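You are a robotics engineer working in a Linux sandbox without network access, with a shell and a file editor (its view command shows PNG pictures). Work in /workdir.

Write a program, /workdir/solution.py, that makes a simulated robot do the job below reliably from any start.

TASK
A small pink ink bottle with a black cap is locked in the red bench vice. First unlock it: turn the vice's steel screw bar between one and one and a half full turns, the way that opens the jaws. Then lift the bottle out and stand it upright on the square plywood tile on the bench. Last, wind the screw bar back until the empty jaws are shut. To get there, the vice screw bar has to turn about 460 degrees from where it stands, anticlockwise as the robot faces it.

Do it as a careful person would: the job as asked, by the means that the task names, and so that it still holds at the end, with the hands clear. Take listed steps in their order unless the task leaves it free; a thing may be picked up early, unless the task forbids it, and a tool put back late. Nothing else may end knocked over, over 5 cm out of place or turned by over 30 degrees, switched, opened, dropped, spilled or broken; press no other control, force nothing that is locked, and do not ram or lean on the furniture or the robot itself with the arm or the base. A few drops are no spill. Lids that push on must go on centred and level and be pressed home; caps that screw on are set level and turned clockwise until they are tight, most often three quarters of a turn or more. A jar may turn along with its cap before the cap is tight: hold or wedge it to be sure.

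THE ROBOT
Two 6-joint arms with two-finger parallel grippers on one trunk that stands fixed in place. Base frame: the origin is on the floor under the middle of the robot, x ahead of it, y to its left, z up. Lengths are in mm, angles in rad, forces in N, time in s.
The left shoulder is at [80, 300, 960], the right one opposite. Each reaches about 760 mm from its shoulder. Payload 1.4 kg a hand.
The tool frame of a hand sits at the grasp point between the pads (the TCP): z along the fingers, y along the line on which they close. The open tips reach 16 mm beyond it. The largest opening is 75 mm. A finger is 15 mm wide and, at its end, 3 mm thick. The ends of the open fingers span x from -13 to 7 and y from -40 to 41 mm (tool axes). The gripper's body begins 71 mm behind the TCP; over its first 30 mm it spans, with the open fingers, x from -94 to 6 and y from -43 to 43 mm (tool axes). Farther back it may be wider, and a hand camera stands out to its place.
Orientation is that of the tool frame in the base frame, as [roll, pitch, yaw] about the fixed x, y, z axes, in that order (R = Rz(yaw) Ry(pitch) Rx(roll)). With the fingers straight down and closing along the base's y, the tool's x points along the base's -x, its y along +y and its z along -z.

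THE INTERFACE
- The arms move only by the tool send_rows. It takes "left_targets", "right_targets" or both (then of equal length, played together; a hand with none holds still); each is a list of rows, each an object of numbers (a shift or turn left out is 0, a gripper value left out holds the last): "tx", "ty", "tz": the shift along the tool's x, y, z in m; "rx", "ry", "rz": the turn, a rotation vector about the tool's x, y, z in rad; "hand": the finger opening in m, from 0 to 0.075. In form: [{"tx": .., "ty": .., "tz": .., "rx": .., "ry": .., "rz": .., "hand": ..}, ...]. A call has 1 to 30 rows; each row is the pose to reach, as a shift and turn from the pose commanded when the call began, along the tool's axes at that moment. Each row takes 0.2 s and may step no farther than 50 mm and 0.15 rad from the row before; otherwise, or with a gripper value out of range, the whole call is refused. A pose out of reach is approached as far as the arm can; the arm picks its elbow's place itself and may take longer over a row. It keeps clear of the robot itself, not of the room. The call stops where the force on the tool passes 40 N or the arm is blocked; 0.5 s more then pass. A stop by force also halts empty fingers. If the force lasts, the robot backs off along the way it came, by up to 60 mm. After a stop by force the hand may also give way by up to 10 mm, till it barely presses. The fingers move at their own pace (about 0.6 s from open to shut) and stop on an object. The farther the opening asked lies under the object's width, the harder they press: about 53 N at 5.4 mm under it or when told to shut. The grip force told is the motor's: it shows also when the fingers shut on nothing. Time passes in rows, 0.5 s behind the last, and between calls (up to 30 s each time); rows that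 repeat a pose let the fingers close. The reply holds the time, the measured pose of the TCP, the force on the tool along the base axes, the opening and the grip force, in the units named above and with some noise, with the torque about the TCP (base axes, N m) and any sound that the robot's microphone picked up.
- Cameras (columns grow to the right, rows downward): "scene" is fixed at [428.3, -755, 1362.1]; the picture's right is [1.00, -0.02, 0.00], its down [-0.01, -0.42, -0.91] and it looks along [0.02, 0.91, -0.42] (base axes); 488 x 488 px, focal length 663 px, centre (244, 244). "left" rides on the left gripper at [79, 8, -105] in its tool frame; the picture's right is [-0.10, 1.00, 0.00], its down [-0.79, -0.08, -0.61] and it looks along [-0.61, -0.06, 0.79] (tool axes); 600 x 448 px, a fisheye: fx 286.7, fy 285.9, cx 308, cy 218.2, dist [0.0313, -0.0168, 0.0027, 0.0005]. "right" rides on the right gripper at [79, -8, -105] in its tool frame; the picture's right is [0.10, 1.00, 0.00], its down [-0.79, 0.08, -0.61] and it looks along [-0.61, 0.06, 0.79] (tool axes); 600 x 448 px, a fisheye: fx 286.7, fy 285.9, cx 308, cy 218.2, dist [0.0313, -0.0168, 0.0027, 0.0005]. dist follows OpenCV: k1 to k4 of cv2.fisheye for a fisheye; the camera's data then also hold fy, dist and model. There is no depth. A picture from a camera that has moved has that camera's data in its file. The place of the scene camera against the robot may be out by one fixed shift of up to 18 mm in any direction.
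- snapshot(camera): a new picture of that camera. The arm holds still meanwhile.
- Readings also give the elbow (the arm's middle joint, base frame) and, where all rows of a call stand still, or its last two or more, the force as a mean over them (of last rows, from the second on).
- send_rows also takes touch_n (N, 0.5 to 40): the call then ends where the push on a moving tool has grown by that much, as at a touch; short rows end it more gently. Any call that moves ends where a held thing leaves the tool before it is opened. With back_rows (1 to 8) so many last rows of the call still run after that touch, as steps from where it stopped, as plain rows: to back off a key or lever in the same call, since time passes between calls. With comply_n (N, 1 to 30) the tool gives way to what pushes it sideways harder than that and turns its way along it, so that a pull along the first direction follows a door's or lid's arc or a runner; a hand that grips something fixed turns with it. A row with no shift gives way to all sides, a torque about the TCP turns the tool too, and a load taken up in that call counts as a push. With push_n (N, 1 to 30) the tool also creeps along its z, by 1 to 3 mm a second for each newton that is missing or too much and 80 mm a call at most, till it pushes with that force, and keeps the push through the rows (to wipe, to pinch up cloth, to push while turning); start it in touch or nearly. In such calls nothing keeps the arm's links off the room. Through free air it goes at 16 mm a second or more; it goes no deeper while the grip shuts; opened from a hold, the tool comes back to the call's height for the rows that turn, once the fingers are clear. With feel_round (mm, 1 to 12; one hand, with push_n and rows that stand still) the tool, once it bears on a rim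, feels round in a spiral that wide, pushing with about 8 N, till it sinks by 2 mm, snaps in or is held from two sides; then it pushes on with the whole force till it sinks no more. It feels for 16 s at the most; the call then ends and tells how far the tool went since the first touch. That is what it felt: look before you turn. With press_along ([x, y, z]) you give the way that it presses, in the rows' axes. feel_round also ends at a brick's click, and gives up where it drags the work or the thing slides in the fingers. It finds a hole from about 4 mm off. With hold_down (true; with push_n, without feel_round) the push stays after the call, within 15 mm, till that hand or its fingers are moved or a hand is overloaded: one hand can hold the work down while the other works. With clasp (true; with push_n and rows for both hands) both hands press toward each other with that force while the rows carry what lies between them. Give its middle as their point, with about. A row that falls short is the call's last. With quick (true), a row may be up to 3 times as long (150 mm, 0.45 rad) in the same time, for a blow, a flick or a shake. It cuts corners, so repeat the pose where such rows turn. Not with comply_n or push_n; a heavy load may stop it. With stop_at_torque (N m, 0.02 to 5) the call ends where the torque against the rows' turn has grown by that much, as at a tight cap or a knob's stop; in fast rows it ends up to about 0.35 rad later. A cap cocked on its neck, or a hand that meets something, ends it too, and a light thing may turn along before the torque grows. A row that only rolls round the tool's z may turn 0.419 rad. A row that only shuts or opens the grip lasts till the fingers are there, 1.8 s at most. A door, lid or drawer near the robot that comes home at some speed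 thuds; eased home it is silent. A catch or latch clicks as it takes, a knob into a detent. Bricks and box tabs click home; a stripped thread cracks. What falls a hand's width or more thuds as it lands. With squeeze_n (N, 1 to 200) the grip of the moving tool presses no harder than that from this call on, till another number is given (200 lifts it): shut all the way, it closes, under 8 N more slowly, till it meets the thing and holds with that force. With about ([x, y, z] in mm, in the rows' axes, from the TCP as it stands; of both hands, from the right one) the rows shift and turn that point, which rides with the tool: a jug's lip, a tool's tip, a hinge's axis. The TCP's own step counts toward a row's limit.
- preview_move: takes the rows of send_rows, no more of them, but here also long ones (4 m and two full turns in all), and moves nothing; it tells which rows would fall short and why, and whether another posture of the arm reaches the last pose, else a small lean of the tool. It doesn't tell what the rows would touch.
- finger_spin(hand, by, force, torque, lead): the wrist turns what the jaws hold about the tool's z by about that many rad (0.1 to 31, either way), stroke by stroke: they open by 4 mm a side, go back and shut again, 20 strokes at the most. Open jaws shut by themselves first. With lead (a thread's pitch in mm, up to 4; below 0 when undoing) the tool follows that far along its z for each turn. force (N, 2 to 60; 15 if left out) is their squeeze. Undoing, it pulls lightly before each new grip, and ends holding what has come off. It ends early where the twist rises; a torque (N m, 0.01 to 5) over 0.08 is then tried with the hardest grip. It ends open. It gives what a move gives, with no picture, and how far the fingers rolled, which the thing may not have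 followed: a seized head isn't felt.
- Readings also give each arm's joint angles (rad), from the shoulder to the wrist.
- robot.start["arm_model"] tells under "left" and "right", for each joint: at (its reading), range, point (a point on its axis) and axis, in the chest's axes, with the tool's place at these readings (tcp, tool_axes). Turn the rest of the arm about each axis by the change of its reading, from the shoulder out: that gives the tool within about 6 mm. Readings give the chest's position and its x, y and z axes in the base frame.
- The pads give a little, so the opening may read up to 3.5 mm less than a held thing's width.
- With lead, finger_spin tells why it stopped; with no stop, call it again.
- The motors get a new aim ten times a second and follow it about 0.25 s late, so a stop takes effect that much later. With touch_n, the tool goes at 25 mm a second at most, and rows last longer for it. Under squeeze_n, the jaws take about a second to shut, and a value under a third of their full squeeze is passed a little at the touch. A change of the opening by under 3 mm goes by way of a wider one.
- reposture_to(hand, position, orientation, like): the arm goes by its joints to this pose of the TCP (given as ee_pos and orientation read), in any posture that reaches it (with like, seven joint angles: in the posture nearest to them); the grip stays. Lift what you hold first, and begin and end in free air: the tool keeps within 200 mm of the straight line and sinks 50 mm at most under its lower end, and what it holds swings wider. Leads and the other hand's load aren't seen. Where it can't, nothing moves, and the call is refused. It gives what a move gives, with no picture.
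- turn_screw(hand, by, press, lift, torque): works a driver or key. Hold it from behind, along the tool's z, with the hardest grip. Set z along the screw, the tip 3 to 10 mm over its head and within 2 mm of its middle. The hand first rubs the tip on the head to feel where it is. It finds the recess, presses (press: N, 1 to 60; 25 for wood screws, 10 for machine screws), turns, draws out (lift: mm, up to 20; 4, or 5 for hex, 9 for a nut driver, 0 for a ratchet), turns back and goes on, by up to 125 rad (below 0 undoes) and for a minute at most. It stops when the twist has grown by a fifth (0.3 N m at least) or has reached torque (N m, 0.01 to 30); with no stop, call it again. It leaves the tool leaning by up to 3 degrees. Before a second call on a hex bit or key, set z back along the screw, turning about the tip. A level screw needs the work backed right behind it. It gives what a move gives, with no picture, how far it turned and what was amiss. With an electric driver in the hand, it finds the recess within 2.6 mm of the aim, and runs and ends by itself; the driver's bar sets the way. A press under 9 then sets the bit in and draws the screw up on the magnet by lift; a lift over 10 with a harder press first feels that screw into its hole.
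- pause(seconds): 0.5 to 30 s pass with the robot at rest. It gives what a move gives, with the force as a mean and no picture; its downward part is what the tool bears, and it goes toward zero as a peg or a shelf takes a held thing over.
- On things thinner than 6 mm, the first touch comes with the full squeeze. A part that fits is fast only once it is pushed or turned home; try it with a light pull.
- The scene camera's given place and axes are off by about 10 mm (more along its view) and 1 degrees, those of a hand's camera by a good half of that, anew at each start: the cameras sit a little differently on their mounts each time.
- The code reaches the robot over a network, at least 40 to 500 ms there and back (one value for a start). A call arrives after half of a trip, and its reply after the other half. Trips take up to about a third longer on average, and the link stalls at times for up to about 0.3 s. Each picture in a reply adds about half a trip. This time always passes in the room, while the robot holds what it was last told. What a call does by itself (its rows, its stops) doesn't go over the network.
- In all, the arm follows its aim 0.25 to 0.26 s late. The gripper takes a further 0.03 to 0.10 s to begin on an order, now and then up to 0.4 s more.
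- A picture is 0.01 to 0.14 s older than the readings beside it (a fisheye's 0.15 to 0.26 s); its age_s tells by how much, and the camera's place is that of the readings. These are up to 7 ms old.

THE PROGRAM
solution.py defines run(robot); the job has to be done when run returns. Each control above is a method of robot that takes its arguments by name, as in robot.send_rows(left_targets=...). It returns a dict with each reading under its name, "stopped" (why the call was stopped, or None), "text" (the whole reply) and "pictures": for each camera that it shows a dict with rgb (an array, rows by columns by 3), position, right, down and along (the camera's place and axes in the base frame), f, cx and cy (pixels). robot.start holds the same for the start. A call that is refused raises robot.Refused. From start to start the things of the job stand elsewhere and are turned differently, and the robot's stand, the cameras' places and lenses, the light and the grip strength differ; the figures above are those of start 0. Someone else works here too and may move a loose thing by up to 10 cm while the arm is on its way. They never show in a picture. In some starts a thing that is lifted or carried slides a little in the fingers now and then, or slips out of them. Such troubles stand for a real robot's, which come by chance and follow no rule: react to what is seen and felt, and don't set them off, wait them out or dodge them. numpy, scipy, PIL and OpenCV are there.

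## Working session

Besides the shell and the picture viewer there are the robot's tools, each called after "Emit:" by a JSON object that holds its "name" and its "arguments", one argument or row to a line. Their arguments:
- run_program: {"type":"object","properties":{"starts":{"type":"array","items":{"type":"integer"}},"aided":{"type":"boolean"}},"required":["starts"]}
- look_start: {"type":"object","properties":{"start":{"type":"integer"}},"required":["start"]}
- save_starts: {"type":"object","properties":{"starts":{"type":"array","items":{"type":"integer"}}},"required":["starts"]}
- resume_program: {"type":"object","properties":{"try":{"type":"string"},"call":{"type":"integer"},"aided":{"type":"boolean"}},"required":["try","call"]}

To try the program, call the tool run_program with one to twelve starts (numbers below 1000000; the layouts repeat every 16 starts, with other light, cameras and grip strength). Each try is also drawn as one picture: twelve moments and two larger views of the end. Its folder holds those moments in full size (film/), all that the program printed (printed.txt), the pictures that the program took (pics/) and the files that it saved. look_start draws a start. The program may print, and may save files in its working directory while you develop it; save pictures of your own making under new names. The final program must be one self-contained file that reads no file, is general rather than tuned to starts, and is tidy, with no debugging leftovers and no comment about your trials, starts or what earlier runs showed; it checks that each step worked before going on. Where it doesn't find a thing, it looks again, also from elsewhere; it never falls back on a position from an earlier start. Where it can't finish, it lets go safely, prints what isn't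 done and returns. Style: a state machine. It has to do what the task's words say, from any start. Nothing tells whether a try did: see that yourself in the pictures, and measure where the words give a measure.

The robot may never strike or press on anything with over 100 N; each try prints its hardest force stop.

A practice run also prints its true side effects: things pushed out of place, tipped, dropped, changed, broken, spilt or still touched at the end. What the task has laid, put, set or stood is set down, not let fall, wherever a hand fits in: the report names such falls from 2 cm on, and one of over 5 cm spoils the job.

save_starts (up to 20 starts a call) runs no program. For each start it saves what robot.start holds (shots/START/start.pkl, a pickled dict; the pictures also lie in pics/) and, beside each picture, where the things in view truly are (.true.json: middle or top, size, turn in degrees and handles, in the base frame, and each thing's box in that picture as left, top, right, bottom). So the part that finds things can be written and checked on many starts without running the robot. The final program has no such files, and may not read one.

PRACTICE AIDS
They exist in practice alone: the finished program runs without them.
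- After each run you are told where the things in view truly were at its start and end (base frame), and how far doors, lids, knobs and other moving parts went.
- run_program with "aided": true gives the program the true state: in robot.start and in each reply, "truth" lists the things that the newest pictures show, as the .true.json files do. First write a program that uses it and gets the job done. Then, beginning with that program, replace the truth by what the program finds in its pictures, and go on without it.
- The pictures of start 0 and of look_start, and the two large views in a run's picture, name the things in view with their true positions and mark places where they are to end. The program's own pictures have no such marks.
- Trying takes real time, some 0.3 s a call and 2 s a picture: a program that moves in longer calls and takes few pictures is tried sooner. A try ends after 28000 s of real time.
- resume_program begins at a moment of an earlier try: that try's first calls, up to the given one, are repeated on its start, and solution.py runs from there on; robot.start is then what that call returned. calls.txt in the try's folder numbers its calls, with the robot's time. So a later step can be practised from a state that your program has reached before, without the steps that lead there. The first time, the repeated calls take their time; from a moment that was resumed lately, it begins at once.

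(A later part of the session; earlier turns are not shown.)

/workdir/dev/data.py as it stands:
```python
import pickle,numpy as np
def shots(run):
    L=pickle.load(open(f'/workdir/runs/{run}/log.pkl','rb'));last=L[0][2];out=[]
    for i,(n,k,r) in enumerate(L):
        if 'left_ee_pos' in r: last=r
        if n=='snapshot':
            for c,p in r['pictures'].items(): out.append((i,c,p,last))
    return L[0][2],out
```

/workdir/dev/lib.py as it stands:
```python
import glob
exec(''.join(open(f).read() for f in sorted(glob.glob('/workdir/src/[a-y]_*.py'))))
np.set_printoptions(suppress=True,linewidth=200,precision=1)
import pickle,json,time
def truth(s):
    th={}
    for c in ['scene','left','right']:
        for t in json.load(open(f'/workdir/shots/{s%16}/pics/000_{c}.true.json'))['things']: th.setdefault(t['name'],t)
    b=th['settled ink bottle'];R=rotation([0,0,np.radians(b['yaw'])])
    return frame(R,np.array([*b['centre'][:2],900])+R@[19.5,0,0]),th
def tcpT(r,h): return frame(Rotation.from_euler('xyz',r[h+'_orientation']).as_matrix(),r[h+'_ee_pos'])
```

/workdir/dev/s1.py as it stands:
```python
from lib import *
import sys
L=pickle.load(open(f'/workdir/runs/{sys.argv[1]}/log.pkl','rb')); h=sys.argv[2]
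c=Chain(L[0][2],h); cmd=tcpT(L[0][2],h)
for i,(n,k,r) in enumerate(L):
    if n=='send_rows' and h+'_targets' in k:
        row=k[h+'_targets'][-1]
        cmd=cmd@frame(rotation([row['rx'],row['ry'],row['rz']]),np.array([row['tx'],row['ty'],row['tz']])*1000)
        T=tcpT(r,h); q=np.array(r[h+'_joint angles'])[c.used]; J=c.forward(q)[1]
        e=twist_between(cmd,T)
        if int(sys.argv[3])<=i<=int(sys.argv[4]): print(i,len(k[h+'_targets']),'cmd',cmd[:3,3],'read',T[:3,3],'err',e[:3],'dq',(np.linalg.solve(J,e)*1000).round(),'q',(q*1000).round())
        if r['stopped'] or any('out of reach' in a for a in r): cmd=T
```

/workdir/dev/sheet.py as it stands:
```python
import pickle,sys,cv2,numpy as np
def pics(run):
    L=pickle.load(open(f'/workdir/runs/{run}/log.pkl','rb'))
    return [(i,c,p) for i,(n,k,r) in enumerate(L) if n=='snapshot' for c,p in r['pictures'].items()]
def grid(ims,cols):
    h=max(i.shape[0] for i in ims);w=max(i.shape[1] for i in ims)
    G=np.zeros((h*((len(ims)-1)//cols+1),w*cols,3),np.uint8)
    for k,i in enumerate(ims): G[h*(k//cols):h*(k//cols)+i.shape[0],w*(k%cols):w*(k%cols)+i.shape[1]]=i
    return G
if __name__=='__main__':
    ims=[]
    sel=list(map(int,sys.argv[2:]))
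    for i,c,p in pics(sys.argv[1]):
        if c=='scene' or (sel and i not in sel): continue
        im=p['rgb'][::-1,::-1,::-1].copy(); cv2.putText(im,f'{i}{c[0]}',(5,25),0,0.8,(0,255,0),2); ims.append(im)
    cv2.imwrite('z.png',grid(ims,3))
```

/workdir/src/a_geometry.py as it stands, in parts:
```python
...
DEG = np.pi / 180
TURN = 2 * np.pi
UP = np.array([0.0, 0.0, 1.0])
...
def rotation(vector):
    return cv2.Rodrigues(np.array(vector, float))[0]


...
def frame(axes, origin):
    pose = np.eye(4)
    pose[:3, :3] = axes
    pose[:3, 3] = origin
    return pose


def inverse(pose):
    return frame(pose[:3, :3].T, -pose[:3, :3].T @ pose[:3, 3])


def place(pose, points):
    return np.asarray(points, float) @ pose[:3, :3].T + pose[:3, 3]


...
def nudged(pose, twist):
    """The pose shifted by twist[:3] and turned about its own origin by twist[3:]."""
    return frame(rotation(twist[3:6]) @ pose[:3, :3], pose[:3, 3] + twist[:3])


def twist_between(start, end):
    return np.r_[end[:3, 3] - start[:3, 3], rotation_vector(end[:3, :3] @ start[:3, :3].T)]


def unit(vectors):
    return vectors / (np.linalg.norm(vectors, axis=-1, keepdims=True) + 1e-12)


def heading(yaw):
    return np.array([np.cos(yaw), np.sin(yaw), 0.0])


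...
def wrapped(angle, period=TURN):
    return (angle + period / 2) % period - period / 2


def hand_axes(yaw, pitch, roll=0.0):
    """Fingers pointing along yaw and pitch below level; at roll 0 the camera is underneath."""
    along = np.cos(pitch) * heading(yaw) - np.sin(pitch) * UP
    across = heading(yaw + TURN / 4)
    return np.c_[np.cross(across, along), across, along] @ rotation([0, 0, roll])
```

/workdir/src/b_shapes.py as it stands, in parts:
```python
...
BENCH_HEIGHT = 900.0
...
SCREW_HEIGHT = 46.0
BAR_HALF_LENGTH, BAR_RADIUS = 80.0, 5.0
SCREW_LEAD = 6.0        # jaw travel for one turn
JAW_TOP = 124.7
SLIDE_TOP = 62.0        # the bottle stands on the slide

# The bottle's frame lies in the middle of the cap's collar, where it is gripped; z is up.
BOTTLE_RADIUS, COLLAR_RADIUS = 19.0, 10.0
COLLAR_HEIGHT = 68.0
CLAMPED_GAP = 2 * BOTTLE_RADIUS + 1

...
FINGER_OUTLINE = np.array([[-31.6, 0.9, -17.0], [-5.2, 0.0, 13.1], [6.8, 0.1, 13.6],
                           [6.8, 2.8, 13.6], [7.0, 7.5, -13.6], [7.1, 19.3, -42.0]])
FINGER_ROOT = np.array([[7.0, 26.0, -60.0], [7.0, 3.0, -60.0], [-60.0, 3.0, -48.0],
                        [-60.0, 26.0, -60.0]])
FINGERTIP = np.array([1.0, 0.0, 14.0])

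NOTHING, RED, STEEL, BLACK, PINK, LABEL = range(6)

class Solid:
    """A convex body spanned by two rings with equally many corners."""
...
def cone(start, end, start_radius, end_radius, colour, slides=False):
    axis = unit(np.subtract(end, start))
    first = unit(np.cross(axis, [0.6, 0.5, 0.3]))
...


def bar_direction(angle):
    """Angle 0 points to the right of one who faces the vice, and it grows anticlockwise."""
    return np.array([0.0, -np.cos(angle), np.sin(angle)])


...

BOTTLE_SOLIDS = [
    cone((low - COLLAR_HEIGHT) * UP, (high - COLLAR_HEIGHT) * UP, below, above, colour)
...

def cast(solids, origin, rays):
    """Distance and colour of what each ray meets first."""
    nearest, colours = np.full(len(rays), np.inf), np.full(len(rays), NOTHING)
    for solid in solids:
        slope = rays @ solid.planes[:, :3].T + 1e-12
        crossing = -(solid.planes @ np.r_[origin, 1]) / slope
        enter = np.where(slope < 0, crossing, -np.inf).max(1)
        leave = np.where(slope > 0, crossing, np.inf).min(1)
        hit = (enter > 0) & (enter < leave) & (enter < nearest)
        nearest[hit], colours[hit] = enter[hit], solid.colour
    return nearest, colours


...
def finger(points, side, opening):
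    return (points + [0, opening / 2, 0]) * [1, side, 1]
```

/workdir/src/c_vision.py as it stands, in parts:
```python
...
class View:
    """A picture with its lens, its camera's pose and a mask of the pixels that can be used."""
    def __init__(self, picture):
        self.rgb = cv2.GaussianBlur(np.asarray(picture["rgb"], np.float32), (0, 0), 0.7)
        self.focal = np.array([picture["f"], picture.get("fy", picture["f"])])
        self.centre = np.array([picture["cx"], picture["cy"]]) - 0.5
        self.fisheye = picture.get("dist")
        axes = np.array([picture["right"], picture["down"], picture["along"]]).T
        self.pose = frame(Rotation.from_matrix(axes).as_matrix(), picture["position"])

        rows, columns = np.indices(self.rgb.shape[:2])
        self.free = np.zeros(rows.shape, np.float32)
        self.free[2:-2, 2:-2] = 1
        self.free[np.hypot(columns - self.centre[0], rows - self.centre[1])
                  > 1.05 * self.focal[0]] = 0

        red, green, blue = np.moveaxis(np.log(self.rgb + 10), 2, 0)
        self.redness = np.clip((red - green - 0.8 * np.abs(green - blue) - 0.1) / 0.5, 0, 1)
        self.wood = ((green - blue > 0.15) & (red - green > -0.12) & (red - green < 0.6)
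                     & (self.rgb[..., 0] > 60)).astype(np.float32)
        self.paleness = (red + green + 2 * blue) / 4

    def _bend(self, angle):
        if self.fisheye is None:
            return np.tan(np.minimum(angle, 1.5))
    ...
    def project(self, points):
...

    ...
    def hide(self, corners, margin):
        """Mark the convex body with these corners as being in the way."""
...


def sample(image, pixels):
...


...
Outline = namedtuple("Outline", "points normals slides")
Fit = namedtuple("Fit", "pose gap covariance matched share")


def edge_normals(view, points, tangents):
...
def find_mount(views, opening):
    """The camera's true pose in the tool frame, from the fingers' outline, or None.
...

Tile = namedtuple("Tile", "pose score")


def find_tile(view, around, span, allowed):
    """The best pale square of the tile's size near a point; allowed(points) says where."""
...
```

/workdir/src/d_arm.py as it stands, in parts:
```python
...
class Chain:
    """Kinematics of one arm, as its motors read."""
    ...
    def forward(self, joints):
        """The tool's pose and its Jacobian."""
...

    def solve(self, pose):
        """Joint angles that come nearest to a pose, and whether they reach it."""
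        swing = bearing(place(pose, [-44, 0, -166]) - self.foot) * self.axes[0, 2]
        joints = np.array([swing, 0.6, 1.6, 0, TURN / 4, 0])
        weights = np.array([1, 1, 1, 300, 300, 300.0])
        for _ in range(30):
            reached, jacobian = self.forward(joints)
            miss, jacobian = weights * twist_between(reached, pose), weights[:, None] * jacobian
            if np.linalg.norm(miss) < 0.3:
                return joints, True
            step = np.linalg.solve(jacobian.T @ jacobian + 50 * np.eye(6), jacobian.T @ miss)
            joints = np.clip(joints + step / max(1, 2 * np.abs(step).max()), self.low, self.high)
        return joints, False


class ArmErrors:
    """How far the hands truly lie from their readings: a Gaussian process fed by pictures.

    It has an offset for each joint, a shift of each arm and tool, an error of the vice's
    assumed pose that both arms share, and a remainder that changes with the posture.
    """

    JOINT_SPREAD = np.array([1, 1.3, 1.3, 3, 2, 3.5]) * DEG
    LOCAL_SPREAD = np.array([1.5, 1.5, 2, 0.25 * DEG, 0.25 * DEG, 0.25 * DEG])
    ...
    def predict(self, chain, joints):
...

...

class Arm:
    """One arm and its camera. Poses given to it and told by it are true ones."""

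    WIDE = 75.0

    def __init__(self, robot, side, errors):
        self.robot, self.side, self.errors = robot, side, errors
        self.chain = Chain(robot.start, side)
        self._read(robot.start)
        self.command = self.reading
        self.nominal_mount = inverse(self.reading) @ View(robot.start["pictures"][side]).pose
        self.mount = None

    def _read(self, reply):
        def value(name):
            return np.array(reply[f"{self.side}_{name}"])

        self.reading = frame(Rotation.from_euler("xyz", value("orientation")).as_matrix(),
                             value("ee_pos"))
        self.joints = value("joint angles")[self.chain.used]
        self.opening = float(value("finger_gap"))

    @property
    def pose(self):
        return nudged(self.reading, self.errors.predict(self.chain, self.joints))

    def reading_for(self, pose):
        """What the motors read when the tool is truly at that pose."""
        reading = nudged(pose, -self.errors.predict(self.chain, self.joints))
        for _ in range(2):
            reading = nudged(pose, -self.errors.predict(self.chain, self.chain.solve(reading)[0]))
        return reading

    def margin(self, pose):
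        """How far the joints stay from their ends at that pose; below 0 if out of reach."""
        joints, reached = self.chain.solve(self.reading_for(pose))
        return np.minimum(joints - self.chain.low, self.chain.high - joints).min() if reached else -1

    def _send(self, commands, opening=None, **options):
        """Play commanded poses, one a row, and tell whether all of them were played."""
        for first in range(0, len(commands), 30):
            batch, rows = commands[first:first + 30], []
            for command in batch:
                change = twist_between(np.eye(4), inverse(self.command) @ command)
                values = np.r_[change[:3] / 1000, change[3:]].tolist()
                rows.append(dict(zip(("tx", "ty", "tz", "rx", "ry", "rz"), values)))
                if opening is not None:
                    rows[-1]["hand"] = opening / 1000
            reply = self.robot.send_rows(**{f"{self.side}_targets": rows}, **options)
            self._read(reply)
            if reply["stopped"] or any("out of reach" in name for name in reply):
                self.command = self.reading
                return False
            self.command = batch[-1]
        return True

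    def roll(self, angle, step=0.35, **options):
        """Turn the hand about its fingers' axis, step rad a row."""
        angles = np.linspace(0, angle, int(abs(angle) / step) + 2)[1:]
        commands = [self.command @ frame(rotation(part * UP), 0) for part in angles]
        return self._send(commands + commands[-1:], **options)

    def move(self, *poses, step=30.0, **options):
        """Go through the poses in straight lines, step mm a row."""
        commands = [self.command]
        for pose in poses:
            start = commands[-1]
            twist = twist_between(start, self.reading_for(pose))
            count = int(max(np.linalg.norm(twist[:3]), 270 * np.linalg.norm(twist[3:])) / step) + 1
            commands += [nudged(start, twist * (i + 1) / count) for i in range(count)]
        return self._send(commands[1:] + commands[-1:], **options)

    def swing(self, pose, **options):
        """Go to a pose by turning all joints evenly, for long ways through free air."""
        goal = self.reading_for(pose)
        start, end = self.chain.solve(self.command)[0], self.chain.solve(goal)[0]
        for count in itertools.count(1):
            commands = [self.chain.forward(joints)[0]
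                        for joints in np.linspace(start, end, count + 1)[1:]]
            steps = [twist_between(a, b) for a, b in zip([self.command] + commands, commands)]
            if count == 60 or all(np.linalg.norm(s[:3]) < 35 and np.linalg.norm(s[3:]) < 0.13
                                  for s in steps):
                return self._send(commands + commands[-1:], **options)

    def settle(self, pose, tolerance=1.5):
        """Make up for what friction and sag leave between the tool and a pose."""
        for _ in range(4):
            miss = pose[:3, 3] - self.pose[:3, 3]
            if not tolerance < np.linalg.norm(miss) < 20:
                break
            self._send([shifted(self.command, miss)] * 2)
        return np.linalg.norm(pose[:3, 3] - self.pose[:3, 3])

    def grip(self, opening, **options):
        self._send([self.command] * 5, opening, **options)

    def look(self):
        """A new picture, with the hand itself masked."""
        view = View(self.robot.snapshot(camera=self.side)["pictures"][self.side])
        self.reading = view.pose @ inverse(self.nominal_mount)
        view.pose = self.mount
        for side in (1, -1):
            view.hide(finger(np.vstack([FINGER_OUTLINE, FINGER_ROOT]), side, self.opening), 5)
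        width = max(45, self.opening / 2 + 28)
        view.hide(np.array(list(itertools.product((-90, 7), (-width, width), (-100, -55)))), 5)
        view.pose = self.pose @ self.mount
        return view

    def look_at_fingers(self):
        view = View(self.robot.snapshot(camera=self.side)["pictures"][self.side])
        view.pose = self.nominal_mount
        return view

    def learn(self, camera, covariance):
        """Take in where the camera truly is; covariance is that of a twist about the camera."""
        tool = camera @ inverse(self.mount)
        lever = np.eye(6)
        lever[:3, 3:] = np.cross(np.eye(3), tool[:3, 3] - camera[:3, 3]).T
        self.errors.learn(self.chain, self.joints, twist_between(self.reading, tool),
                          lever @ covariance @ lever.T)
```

View /workdir/dev/z.png

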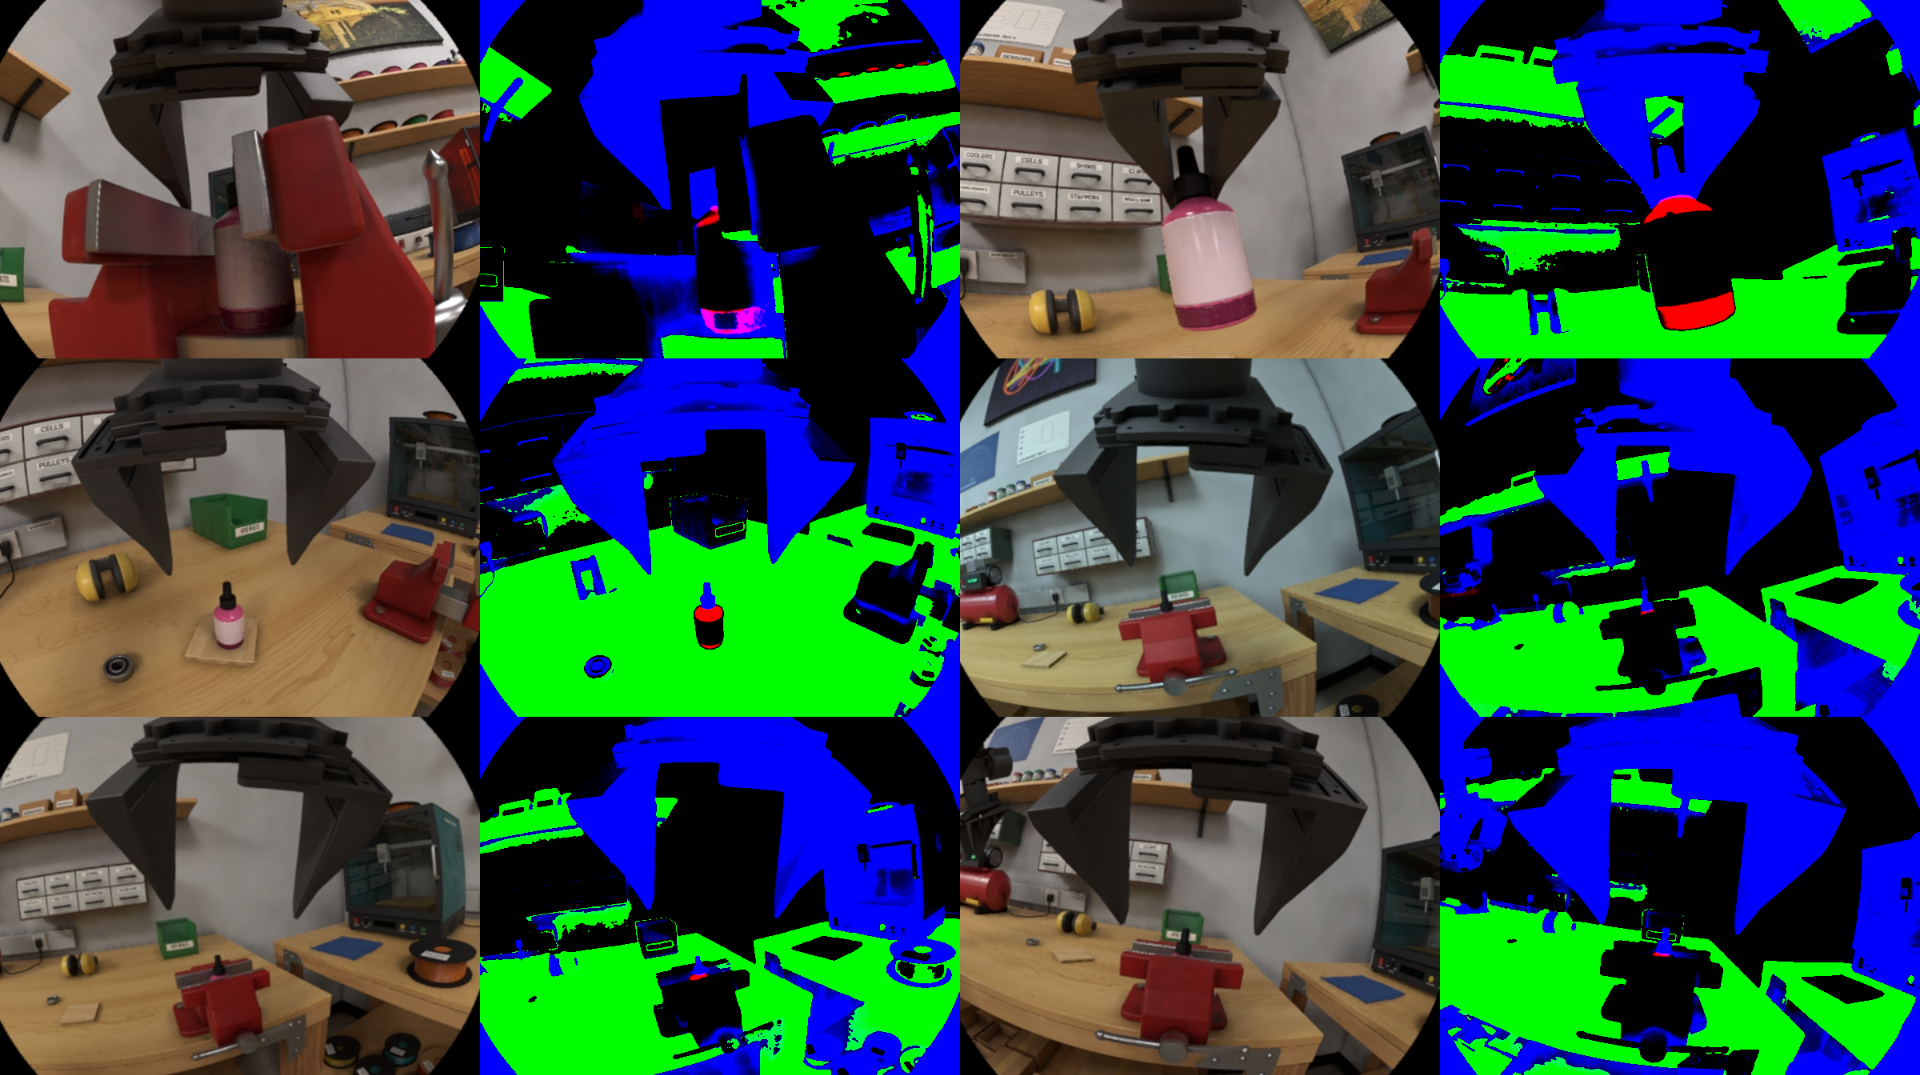

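```bash
cd /workdir; export OMP_NUM_THREADS=1; python3 - <<'E'
s=open('src/b_shapes.py').read()
a=s.index('BOTTLE_SOLIDS = ['); b=s.index('def cast(')
s=s[:a]+'''BOTTLE_BODY = cone(BOTTLE_BASE, -8 * UP, BOTTLE_RADIUS, BOTTLE_RADIUS, OTHER)
BOTTLE_CAP = cone(-8 * UP, BOTTLE_BASE + BOTTLE_HEIGHT * UP, COLLAR_RADIUS, 6, OTHER)


'''+s[b:]
s=s.replace('NOTHING, RED, STEEL, BLACK, PINK, LABEL = range(6)','NOTHING, RED, OTHER = range(3)').replace('STEEL','OTHER')
s=s.replace('''BOTTLE_RADIUS, COLLAR_RADIUS = 19.0, 10.0
COLLAR_HEIGHT = 68.0
''','''BOTTLE_RADIUS, BOTTLE_HEIGHT = 19.0, 95.0
COLLAR_RADIUS, COLLAR_HEIGHT = 10.0, 68.0
BOTTLE_BASE = -COLLAR_HEIGHT * UP
LABEL_FOOT, LABEL_TOP, CAP_FOOT = 10.0, 52.0, 62.0
BOTTLE_PROFILE = np.array([(0, BOTTLE_RADIUS), (53, BOTTLE_RADIUS), (58, 15.5),
                           (CAP_FOOT, COLLAR_RADIUS), (74, COLLAR_RADIUS), (75, 6),
                           (BOTTLE_HEIGHT, 4.2)])
''')
open('src/b_shapes.py','w').write(s)
s=open('src/c_vision.py').read()
s=s.replace('''        self.paleness = (red + green + 2 * blue) / 4
''','''        self.paleness = (red + green + 2 * blue) / 4
        self.pinkness = np.clip(np.minimum(red - green - 0.2, 1.5 * (blue - green) - 0.1) * 4, 0, 1)
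        self.darkness = np.clip((75 - self.rgb.max(2)) / 35, 0, 1)
''')
s=s.replace('''Tile = namedtuple("Tile", "pose score")


''','''def bottle_pattern():
    """Points (across, toward the eye, up) on and round the bottle, with a weight for each
    of pinkness, darkness and wood."""
    def contrast(these, those):
        return these / these.sum() - those / those.sum()

    height, across = np.mgrid[-5:BOTTLE_HEIGHT + 5:2.0, -1.3:1.4:0.2].reshape(2, -1)
    radius = np.interp(height, *BOTTLE_PROFILE.T)
    inside = (np.abs(across) < 1) & (height > 0) & (height < BOTTLE_HEIGHT)
    cap = height > CAP_FOOT
    pink = inside & ~cap & ((height < LABEL_FOOT) | (height > LABEL_TOP))
    beside_pink = ~pink & ((height < LABEL_FOOT + 6) | (height > LABEL_TOP - 6))
    points = np.c_[radius * across, radius * np.sqrt(np.maximum(1 - across ** 2, 0)), height]
    return points + BOTTLE_BASE, np.c_[0.6 * contrast(pink, beside_pink & (height < CAP_FOOT + 4)),
                                       0.25 * contrast(cap & inside, cap & ~inside),
                                       0.15 * contrast(~inside, inside)]


def fit_bottle(view, guesses, freedoms, lowest=-np.inf):
    """The bottle that matches the picture best near one of the guessed poses.

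    freedoms are the twists by which a guess may be off. What lies under the height `lowest`
    of the bottle's frame is hidden.
    """
    pattern, weights = bottle_pattern()
    pattern, weights = pattern[pattern[:, 2] > lowest], weights[pattern[:, 2] > lowest]
    maps = np.dstack([view.pinkness, view.darkness, view.wood]) * view.free[..., None]

    def scores(collars, axes):
        across = unit(np.cross(axes, view.pose[:3, 3] - collars))
        points = collars[:, None] + pattern @ np.stack([across, np.cross(across, axes), axes], 1)
        votes = (sample(maps, view.project(points)) * weights).sum((1, 2))
        return votes / np.maximum(weights, 0).sum()

    def refined(guess):
        random = np.random.default_rng(0)
        mean, covariance = np.zeros(len(freedoms)), np.eye(len(freedoms))
        for _ in range(8):
            trials = random.multivariate_normal(mean, covariance, 40 * len(freedoms))
            twists = trials @ freedoms
            axes = unit(guess[:3, 2] + np.cross(twists[:, 3:], guess[:3, 2]))
            values = scores(guess[:3, 3] + twists[:, :3], axes) - 0.003 * (trials ** 2).sum(1)
            best = trials[values >= np.percentile(values, 85)]
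            covariance, mean = (best - mean).T @ (best - mean) / len(best), best.mean(0)
        return Found(nudged(guess, mean @ freedoms), values.max())

    guesses = np.reshape(guesses, (-1, 4, 4))
    if len(guesses) > 4:
        guesses = guesses[np.argsort(-scores(guesses[:, :3, 3], guesses[:, :3, 2]))[:4]]
    return max(map(refined, guesses), key=lambda found: found.score, default=Found(None, 0.0))


''').replace('Tile(','Found(').replace('''Fit = namedtuple("Fit", "pose gap covariance matched share")
''','''Fit = namedtuple("Fit", "pose gap covariance matched share")
Found = namedtuple("Found", "pose score")
''')
open('src/c_vision.py','w').write(s)
E
cd dev; cat > b1.py <<'E'
from lib import *
from data import shots
from sheet import grid
def draw(v,pose,Z=4):
    c=v.project(place(pose,[0,0,-20])); R=int(np.linalg.norm(v.project(place(pose,[0,0,-20])+65*v.pose[:3,0])-c)); Z=250/R
    M=np.array([[-Z,0,250+Z*c[0]],[0,-Z,250+Z*c[1]]]); im=cv2.warpAffine(np.clip(v.rgb*1.3,0,255).astype(np.uint8)[...,::-1].copy(),M,(500,500))
    ax=pose[:3,2]; s=unit(np.cross(ax,v.pose[:3,3]-pose[:3,3])); f=np.cross(s,ax)
    P=[]
    for h in np.arange(0,95.1,2):
        r=np.interp(h,*BOTTLE_PROFILE.T)
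        for a in (np.linspace(-90,90,15) if h in(0,LABEL_FOOT,LABEL_TOP,CAP_FOOT) else(-90,90)): P.append(pose[:3,3]+(h-68)*ax+r*(np.sin(a*DEG)*s+np.cos(a*DEG)*f))
    for p in v.project(np.array(P)): cv2.circle(im,tuple((M@[*p,1]).round().astype(int).tolist()),1,(0,255,0),-1)
    return im
if __name__=='__main__':
  st,S=shots('005_start1'); h='left'
  nom=inverse(tcpT(st,h))@View(st['pictures'][h]).pose
  vs=[View(p) for i,c,p,l in S if i in(2,4)]
  for v in vs: v.pose=nom
  mount=find_mount(vs,75); ims=[]
  for i,c,p,l in S:
    if i in (56,58,60,62,71,76,79,42):
        v=View(p); T=v.pose@inverse(nom); v.pose=T@mount; t=time.time()
        if i in(76,79): f=fit_bottle(v,[frame(np.eye(3),[610,438,977])],np.diag([15,15,10,1,1,1])[:3])
        elif i==42: f=fit_bottle(v,[frame(np.eye(3),[634,69,1030])],np.diag([10,10,5,1,1,1])[:3],-14)
        else: f=fit_bottle(v,[frame(np.eye(3),place(T,[0,0,4]))],np.diag([5,5,8,.1,.1,1])[:5])
        B=inverse(T)@f.pose
        print(i,round(f.score,2),f.pose[:3,3],'tool',B[:3,3],'pitch',np.arctan2(-B[2,2],-B[0,2])/DEG,'roll',B[1,2]/DEG,time.time()-t); ims.append(draw(v,f.pose))
  cv2.imwrite('z.png',grid(ims,4))
E
python3 b1.py
```

```text
42 0.55 [ 640.    65.5 1030.1] tool [50.9 -7.4 53.1] pitch 23.95141737438981 roll -0.19864252402257576 0.0195462703704834
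56 0.63 [ 632.7   79.5 1109.4] tool [ 4.2 -0.9 -4.9] pitch 20.54981098934121 roll 6.414112674413581 0.0655522346496582
58 0.68 [ 499.4  413.  1094.9] tool [ 4.8 -0.6 -6.1] pitch 20.151058186275993 roll 5.8713757983874375 0.0636289119720459
60 0.71 [ 527.8  421.2 1033.7] tool [ 4.8 -0.7 -5.9] pitch 20.58540013624417 roll 5.7108760566106245 0.0626368522644043
62 0.73 [613.2 441.5 988.3] tool [ 4.3 -0.8 -5. ] pitch 20.227151139594074 roll 5.389098843315656 0.06401729583740234
71 0.7 [621.5 443.9 979.6] tool [ 4.1 -0.7 -4.8] pitch 20.87037811356338 roll 4.783608401240468 0.0626835823059082
76 0.72 [617.7 438.4 976.6] tool [11.3 -4.4 40.2] pitch 21.79745632308097 roll -0.2907713024931882 0.039670467376708984
79 0.68 [605.8 439.3 981.2] tool [-32.8   2.4 148.5] pitch 58.03064229421021 roll 0.5304039170138747 0.03837394714355469
```

View /workdir/dev/z.png

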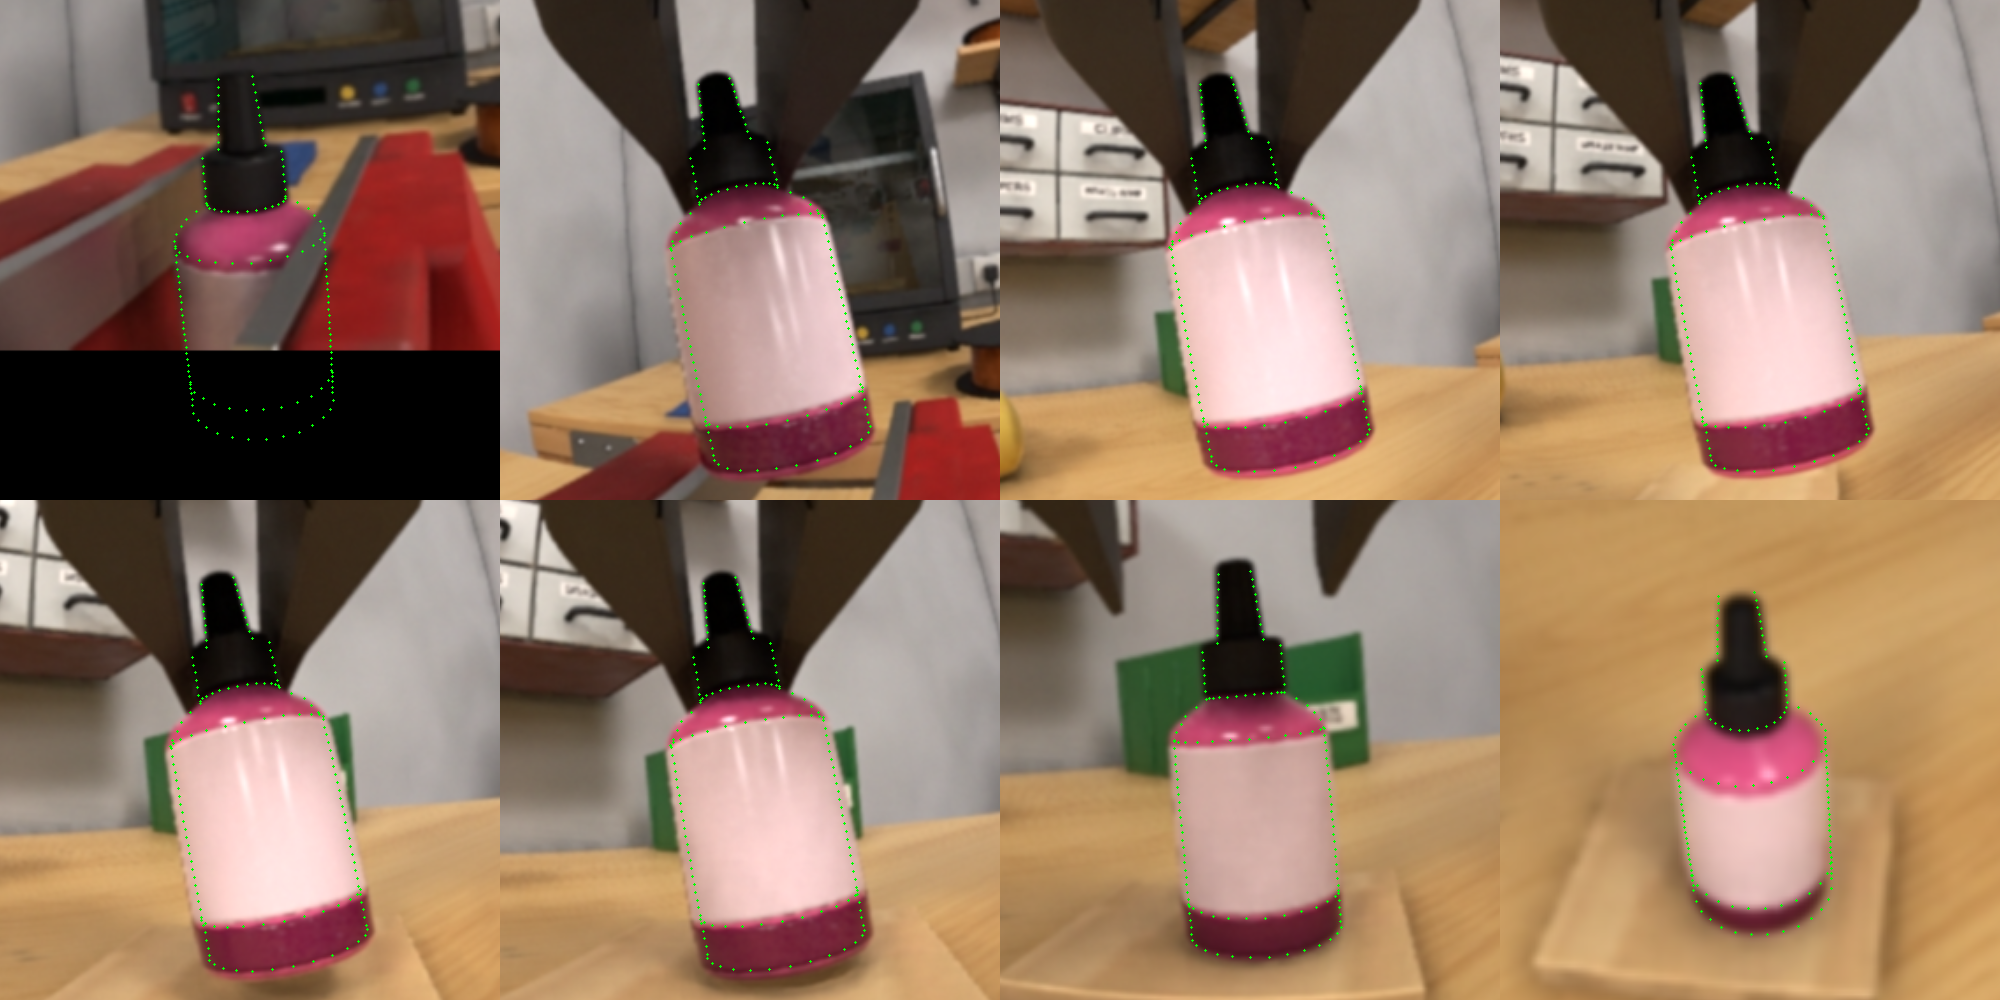

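```bash
cd /workdir; export OMP_NUM_THREADS=1; cp src/z_job.py dev/old_job2.py; python3 - <<'E'
s=open('src/c_vision.py').read()
s=s.replace('''    height, across = np.mgrid[-5:BOTTLE_HEIGHT + 5:2.0, -1.3:1.4:0.2].reshape(2, -1)
''','''    shares = np.outer([-1, 1], [0.15, 0.45, 0.7, 0.85, 0.93, 1.05, 1.12, 1.25])
    height, across = np.reshape(np.meshgrid(np.arange(-5, BOTTLE_HEIGHT + 5, 2), shares), (2, -1))
''')
open('src/c_vision.py','w').write(s)

s=open('src/b_shapes.py').read()
s=s.replace('10.0, 52.0, 62.0','10.0, 51.0, 62.0')
s=s.replace('''BAR_HALF_LENGTH, BAR_RADIUS = 80.0, 5.0
''','''BAR_HALF_LENGTH, BAR_RADIUS, HUB_RADIUS = 80.0, 5.0, 14.4
''').replace('14.4, 14.4, OTHER','HUB_RADIUS, HUB_RADIUS, OTHER')
s=s.replace('''SLIDE_TOP = 62.0 ''','''BENCH_EDGE = -28.0      # the vice is bolted on at the bench's front edge
SLIDE_TOP = 62.0 ''')
s=s.replace('''FINGERTIP = np.array([1.0, 0.0, 14.0])
''','')
s=s.replace('''def bar_direction(''','''def box_corners(*ranges):
    return np.array(list(itertools.product(*ranges)), float)


def bar_direction(''')
s=s.replace('''BOTTLE_BODY = cone''','''BENCH_TOP = Solid(*(box_corners((BENCH_EDGE, 800), (-1200, 1200), [z]) for z in (-100, 0)), OTHER)
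BOTTLE_BODY = cone''')
s=s.replace('''    return (points + [0, opening / 2, 0]) * [1, side, 1]
''','''    return (points + [0, opening / 2, 0]) * [1, side, 1]


def finger_points(opening):
    """Points along the outer edges of both fingers."""
    edges = np.vstack([np.linspace([x, 3, 16], [root, 19.3, -42], 7)
                       for x, root in ((7, 7), (-5, -54))])
    return np.vstack([finger(edges, side, opening) for side in (1, -1)])


# Points on the gripper's body, the wrist, the camera's stalk and the camera, in the tool frame.
HAND_POINTS = np.vstack([
    box_corners((-94, -44, 6), (-43, -20, 0, 20, 43), (-100, -85, -71)),
    box_corners((-78, -10), (-34, 0, 34), (-200, -165, -130)),
    np.linspace([0, 0, -107], [80, 0, -107], 9),
    box_corners((80, 102), (-18, 0, 18), (-118, -98))])
''')
open('src/b_shapes.py','w').write(s)

s=open('src/d_arm.py').read()
a=s.index('    def solve(self, pose):'); b=s.index('class ArmErrors')
s=s[:a]+'''    def solve(self, pose, joints=None):
        """Joint angles that come nearest to a pose, and whether they reach it."""
        if joints is None:
            swing = bearing(place(pose, [-44, 0, -166]) - self.foot) * self.axes[0, 2]
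            joints = np.array([swing, 0.6, 1.6, 0, TURN / 4, 0])
        weights = np.array([1, 1, 1, 300, 300, 300.0])
        for _ in range(16):
            reached, jacobian = self.forward(joints)
            miss, jacobian = weights * twist_between(reached, pose), weights[:, None] * jacobian
            if np.linalg.norm(miss) < 0.3:
                return joints, True
            step = np.linalg.solve(jacobian.T @ jacobian + 50 * np.eye(6), jacobian.T @ miss)
            joints = np.clip(joints + step / max(1, 2 * np.abs(step).max()), self.low, self.high)
        return joints, False


'''+s[b:]
a=s.index('class Arm:')
s=s[:a]+'''class Arm:
    """One arm and its camera. Poses given to it and told by it are true ones."""

    WIDE = 75.0
    STICTION = np.array([3, 10, 6, 4, 3, 2]) / 1000   # a joint trails its command by about this
    MOST_LEAD = np.array([15, 35, 30, 40, 30, 30]) / 1000

    def __init__(self, robot, side, errors):
        self.robot, self.side, self.errors = robot, side, errors
        self.chain = Chain(robot.start, side)
        self._read(robot.start)
        self.command = self.reading
        self.nominal_mount = inverse(self.reading) @ View(robot.start["pictures"][side]).pose
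        self.mount = self.nominal_mount
        self.load = None    # the bottle's pose in the tool frame while it is held

    def _read(self, reply):
        def value(name):
            return np.array(reply[f"{self.side}_{name}"])

        self.reading = frame(Rotation.from_euler("xyz", value("orientation")).as_matrix(),
                             value("ee_pos"))
        self.joints = value("joint angles")[self.chain.used]
        self.opening = float(value("finger_gap"))

    @property
    def pose(self):
        return nudged(self.reading, self.errors.predict(self.chain, self.joints))

    def bearing(self, point):
        return bearing(point - self.chain.foot)

    def distance(self, point):
        return np.hypot(*(point - self.chain.foot)[:2])

    def stance(self, yaw):
        """A pose drawn back and high, from which the arm can swing anywhere."""
        return frame(hand_axes(yaw, 58 * DEG),
                     self.chain.foot + 310 * heading(yaw) + (BENCH_HEIGHT + 230) * UP)

    def _posture(self, pose):
        """The tool's and the joints' readings with the tool truly at a pose, and its reach."""
        joints, reached = self.chain.solve(
            nudged(pose, -self.errors.predict(self.chain, self.joints)))
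        for _ in range(2):
            reading = nudged(pose, -self.errors.predict(self.chain, joints))
            joints, reached = self.chain.solve(reading, joints)
        return reading, joints, reached

    def reaches(self, pose, margin=0.03):
        _, joints, reached = self._posture(pose)
        return reached and np.minimum(joints - self.chain.low,
                                      self.chain.high - joints).min() > margin

    def sweep(self, start, end):
        """The poses that a swing passes through."""
        return [nudged(self.chain.forward(joints)[0], self.errors.predict(self.chain, joints))
                for joints in np.linspace(self._posture(start)[1], self._posture(end)[1], 20)]

    def _send(self, commands, opening=None):
        """Play commanded poses, one a row, and tell whether all of them were played."""
        for first in range(0, len(commands), 30):
            batch, rows = commands[first:first + 30], []
            for command in batch:
                change = twist_between(np.eye(4), inverse(self.command) @ command)
                values = np.r_[change[:3] / 1000, change[3:]].tolist()
                rows.append(dict(zip(("tx", "ty", "tz", "rx", "ry", "rz"), values)))
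                if opening is not None:
                    rows[-1]["hand"] = opening / 1000
            reply = self.robot.send_rows(**{f"{self.side}_targets": rows})
            self._read(reply)
            if reply["stopped"] or any("out of reach" in name for name in reply):
                self.command = self.reading
                return False
            self.command = batch[-1]
        return True

    def _glide(self, goals, step, opening=None):
        commands = [self.command]
        for goal in goals:
            start = commands[-1]
            twist = twist_between(start, goal)
            count = int(max(np.linalg.norm(twist[:3]), 270 * np.linalg.norm(twist[3:])) / step) + 1
            commands += [nudged(start, twist * (i + 1) / count) for i in range(count)]
        return self._send(commands[1:] + commands[-1:], opening)

    def move(self, *poses, step=20.0, opening=None):
        """Go through the poses in straight lines, step mm a row."""
        return self._glide([self._posture(pose)[0] for pose in poses], step, opening)

    def swing(self, pose, step=35.0):
        """Go to a pose by turning all joints evenly, for long ways through free air."""
        goal, joints, _ = self._posture(pose)
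        count = int(np.abs(joints - self.joints).max() / 0.25) + 2
        passed = np.linspace(self.joints, joints, count)[1:-1]
        return self._glide([self.chain.forward(each)[0] for each in passed] + [goal], step)

    def roll(self, angle, step=0.35):
        """Turn the hand about its fingers' axis, step rad a row; tell how far it went."""
        start, parts = self.reading, np.linspace(0, angle, int(abs(angle) / step) + 2)
        commands = [self.command @ frame(rotation(part * UP), 0) for part in parts[1:]]
        self._send(commands + commands[-1:])
        return angle + wrapped(bearing((inverse(start) @ self.reading)[:3, 0]) - angle)

    def settle(self, pose, tolerance=1.8):
        """Make up for what friction and sag leave between the tool and a pose close by."""
        goal = self._posture(pose)[0]
        for _ in range(3):
            miss = twist_between(self.reading, goal)
            if not tolerance < np.linalg.norm(miss[:3]) < 30:
                return
            jacobian = self.chain.forward(self.joints)[1]
            way = np.clip(np.linalg.solve(jacobian, miss) / 0.003, -1, 1)
            lead = np.linalg.solve(jacobian, twist_between(self.reading, self.command))
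            lead += way * np.maximum(self.STICTION - np.sign(way) * lead, 0)
            self._glide([nudged(goal, jacobian @ np.clip(lead, -self.MOST_LEAD, self.MOST_LEAD))], 6)

    def grip(self, opening):
        self._send([self.command] * 4, opening)

    def picture(self):
        """A new picture, its pose being the camera's in the tool frame."""
        view = View(self.robot.snapshot(camera=self.side)["pictures"][self.side])
        self.reading = view.pose @ inverse(self.nominal_mount)
        view.pose = self.mount
        return view

    def look(self):
        """A new picture, with the hand itself masked."""
        view = self.picture()
        for side in (1, -1):
            view.hide(finger(np.vstack([FINGER_OUTLINE, FINGER_ROOT]), side, self.opening), 5)
        width = max(45, self.opening / 2 + 28)
        view.hide(box_corners((-90, 7), (-width, width), (-100, -55)), 5)
        view.pose = self.pose @ self.mount
        return view

    def learn(self, camera, covariance):
        """Take in where the camera truly is; covariance is that of a twist about the camera."""
        tool = camera @ inverse(self.mount)
        lever = np.eye(6)
        lever[:3, 3:] = np.cross(np.eye(3), tool[:3, 3] - camera[:3, 3]).T
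        self.errors.learn(self.chain, self.joints, twist_between(self.reading, tool),
                          lever @ covariance @ lever.T)


'''
open('src/d_arm.py','w').write(s)
E
cd dev; python3 b1.py; python3 - <<'E'
import pickle
L=pickle.load(open('/workdir/runs/006_start9/log.pkl','rb'))
print(L[17][2]['text'][:900]); print(len(L[17][1]['right_targets']))
E
python3 s1.py 006_start9 right 15 22
```

```text
42 0.51 [ 638.2   66.3 1030.4] tool [51.4 -7.2 51.1] pitch 23.95141737438981 roll -0.19864252402257576 0.02398228645324707
56 0.55 [ 633.1   79.1 1109.4] tool [ 3.9 -1.1 -4.4] pitch 21.551473225479235 roll 6.611171240485806 0.08029007911682129
58 0.62 [ 500.   413.1 1094.8] tool [ 4.7 -0.7 -5.5] pitch 20.943001475223074 roll 6.193212268991974 0.07549715042114258
60 0.64 [ 528.2  421.3 1033.5] tool [ 4.9 -0.7 -5.4] pitch 20.89250702860985 roll 5.849071249788821 0.07222199440002441
62 0.66 [613.4 441.5 988.1] tool [ 4.4 -0.8 -4.7] pitch 21.020607356609755 roll 5.507824919197239 0.08232879638671875
71 0.61 [622.  443.9 979.6] tool [ 4.  -0.8 -4.4] pitch 21.40429573668234 roll 4.925737368494218 0.07836198806762695
76 0.63 [617.8 438.5 976.4] tool [11.3 -4.4 40.4] pitch 21.79745632308097 roll -0.2907713024931882 0.055486202239990234
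79 0.63 [612.5 440.7 975.8] tool [-35.6   2.  156.8] pitch 58.03064229421021 roll 0.5304039170138747 0.04753303527832031
time_s: 23.2
left_ee_pos: [351.8, 404.1, 1130.2]
left_orientation: [3.135, 0.557, -2.798]
left_contact_force: [-0.5, -1.0, 0.8]
left_moment: [0.01, 0.01, 0.03]
left_finger_gap: 74.9
left_grip_force: 0.0
left_joint angles: [-0.337, -0.051, 0.0, 1.302, 1.333, 1.581, 0.005]
left_elbow: [64.7, 301.4, 1222.9]
right_ee_pos: [419.8, -300.7, 960.1]
right_orientation: [-1.531, 0.751, -1.586]
right_contact_force: [-1.5, -2.1, 2.7]
right_moment: [0.06, 0.03, 0.06]
right_finger_gap: 55.0
right_grip_force: 0.1
right_joint angles: [0.197, 0.099, 0.0, 2.969, -1.527, 1.812, -0.827]
right_elbow: [104.8, -290.1, 1221.8]
right hand out of reach, approached as far as the arm can: row 3 (row 3: joint 4 at its end (1 is at the shoulder); short by 2.0 mm and 0.122 rad)
right joints allow a turn about the tool's z of: [1.571, 0.0]
chest position: [-0.0, -0.2, 960.1]
chest axes: [[1.0, 0.0, 0.0], [0.0, 1.0, 0.0]
6
15 2 cmd [ 421.1 -300.8  958. ] read [ 420.8 -300.2  959. ] err [-0.3  0.6  1. ] dq [  6.   3.   2. -11.  10.   2.] q [   38.     5.  2979. -1463.  1653.    -5.]
17 6 cmd [ 421.1 -300.8  958. ] read [ 419.8 -300.7  960.1] err [-1.3  0.1  2.1] dq [-113. -291.    3.  304. -118.  763.] q [  197.    99.  2969. -1527.  1812.  -827.]
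19 8 cmd [ 419.8 -300.7  960.1] read [ 422.6 -300.6  965.1] err [2.8 0.1 5. ] dq [  80. -238.  -24.  257.   78. -626.] q [ -150.    98.  2976. -1536.  1463.   958.]
20 7 cmd [ 415.7 -301.2  962.5] read [ 415.7 -300.8  962.4] err [-0.   0.4 -0.1] dq [ 7. -1.  2. -1. 13. -1.] q [ -206.    91.  2988. -1422.  1396.  1564.]
22 4 cmd [ 440.9 -300.9  962.3] read [ 438.1 -301.2  961.1] err [-2.8 -0.3 -1.2] dq [-3. -3. 11. -4. -3. -3.] q [ -194.   183.  2904. -1442.  1401.  1569.]
```

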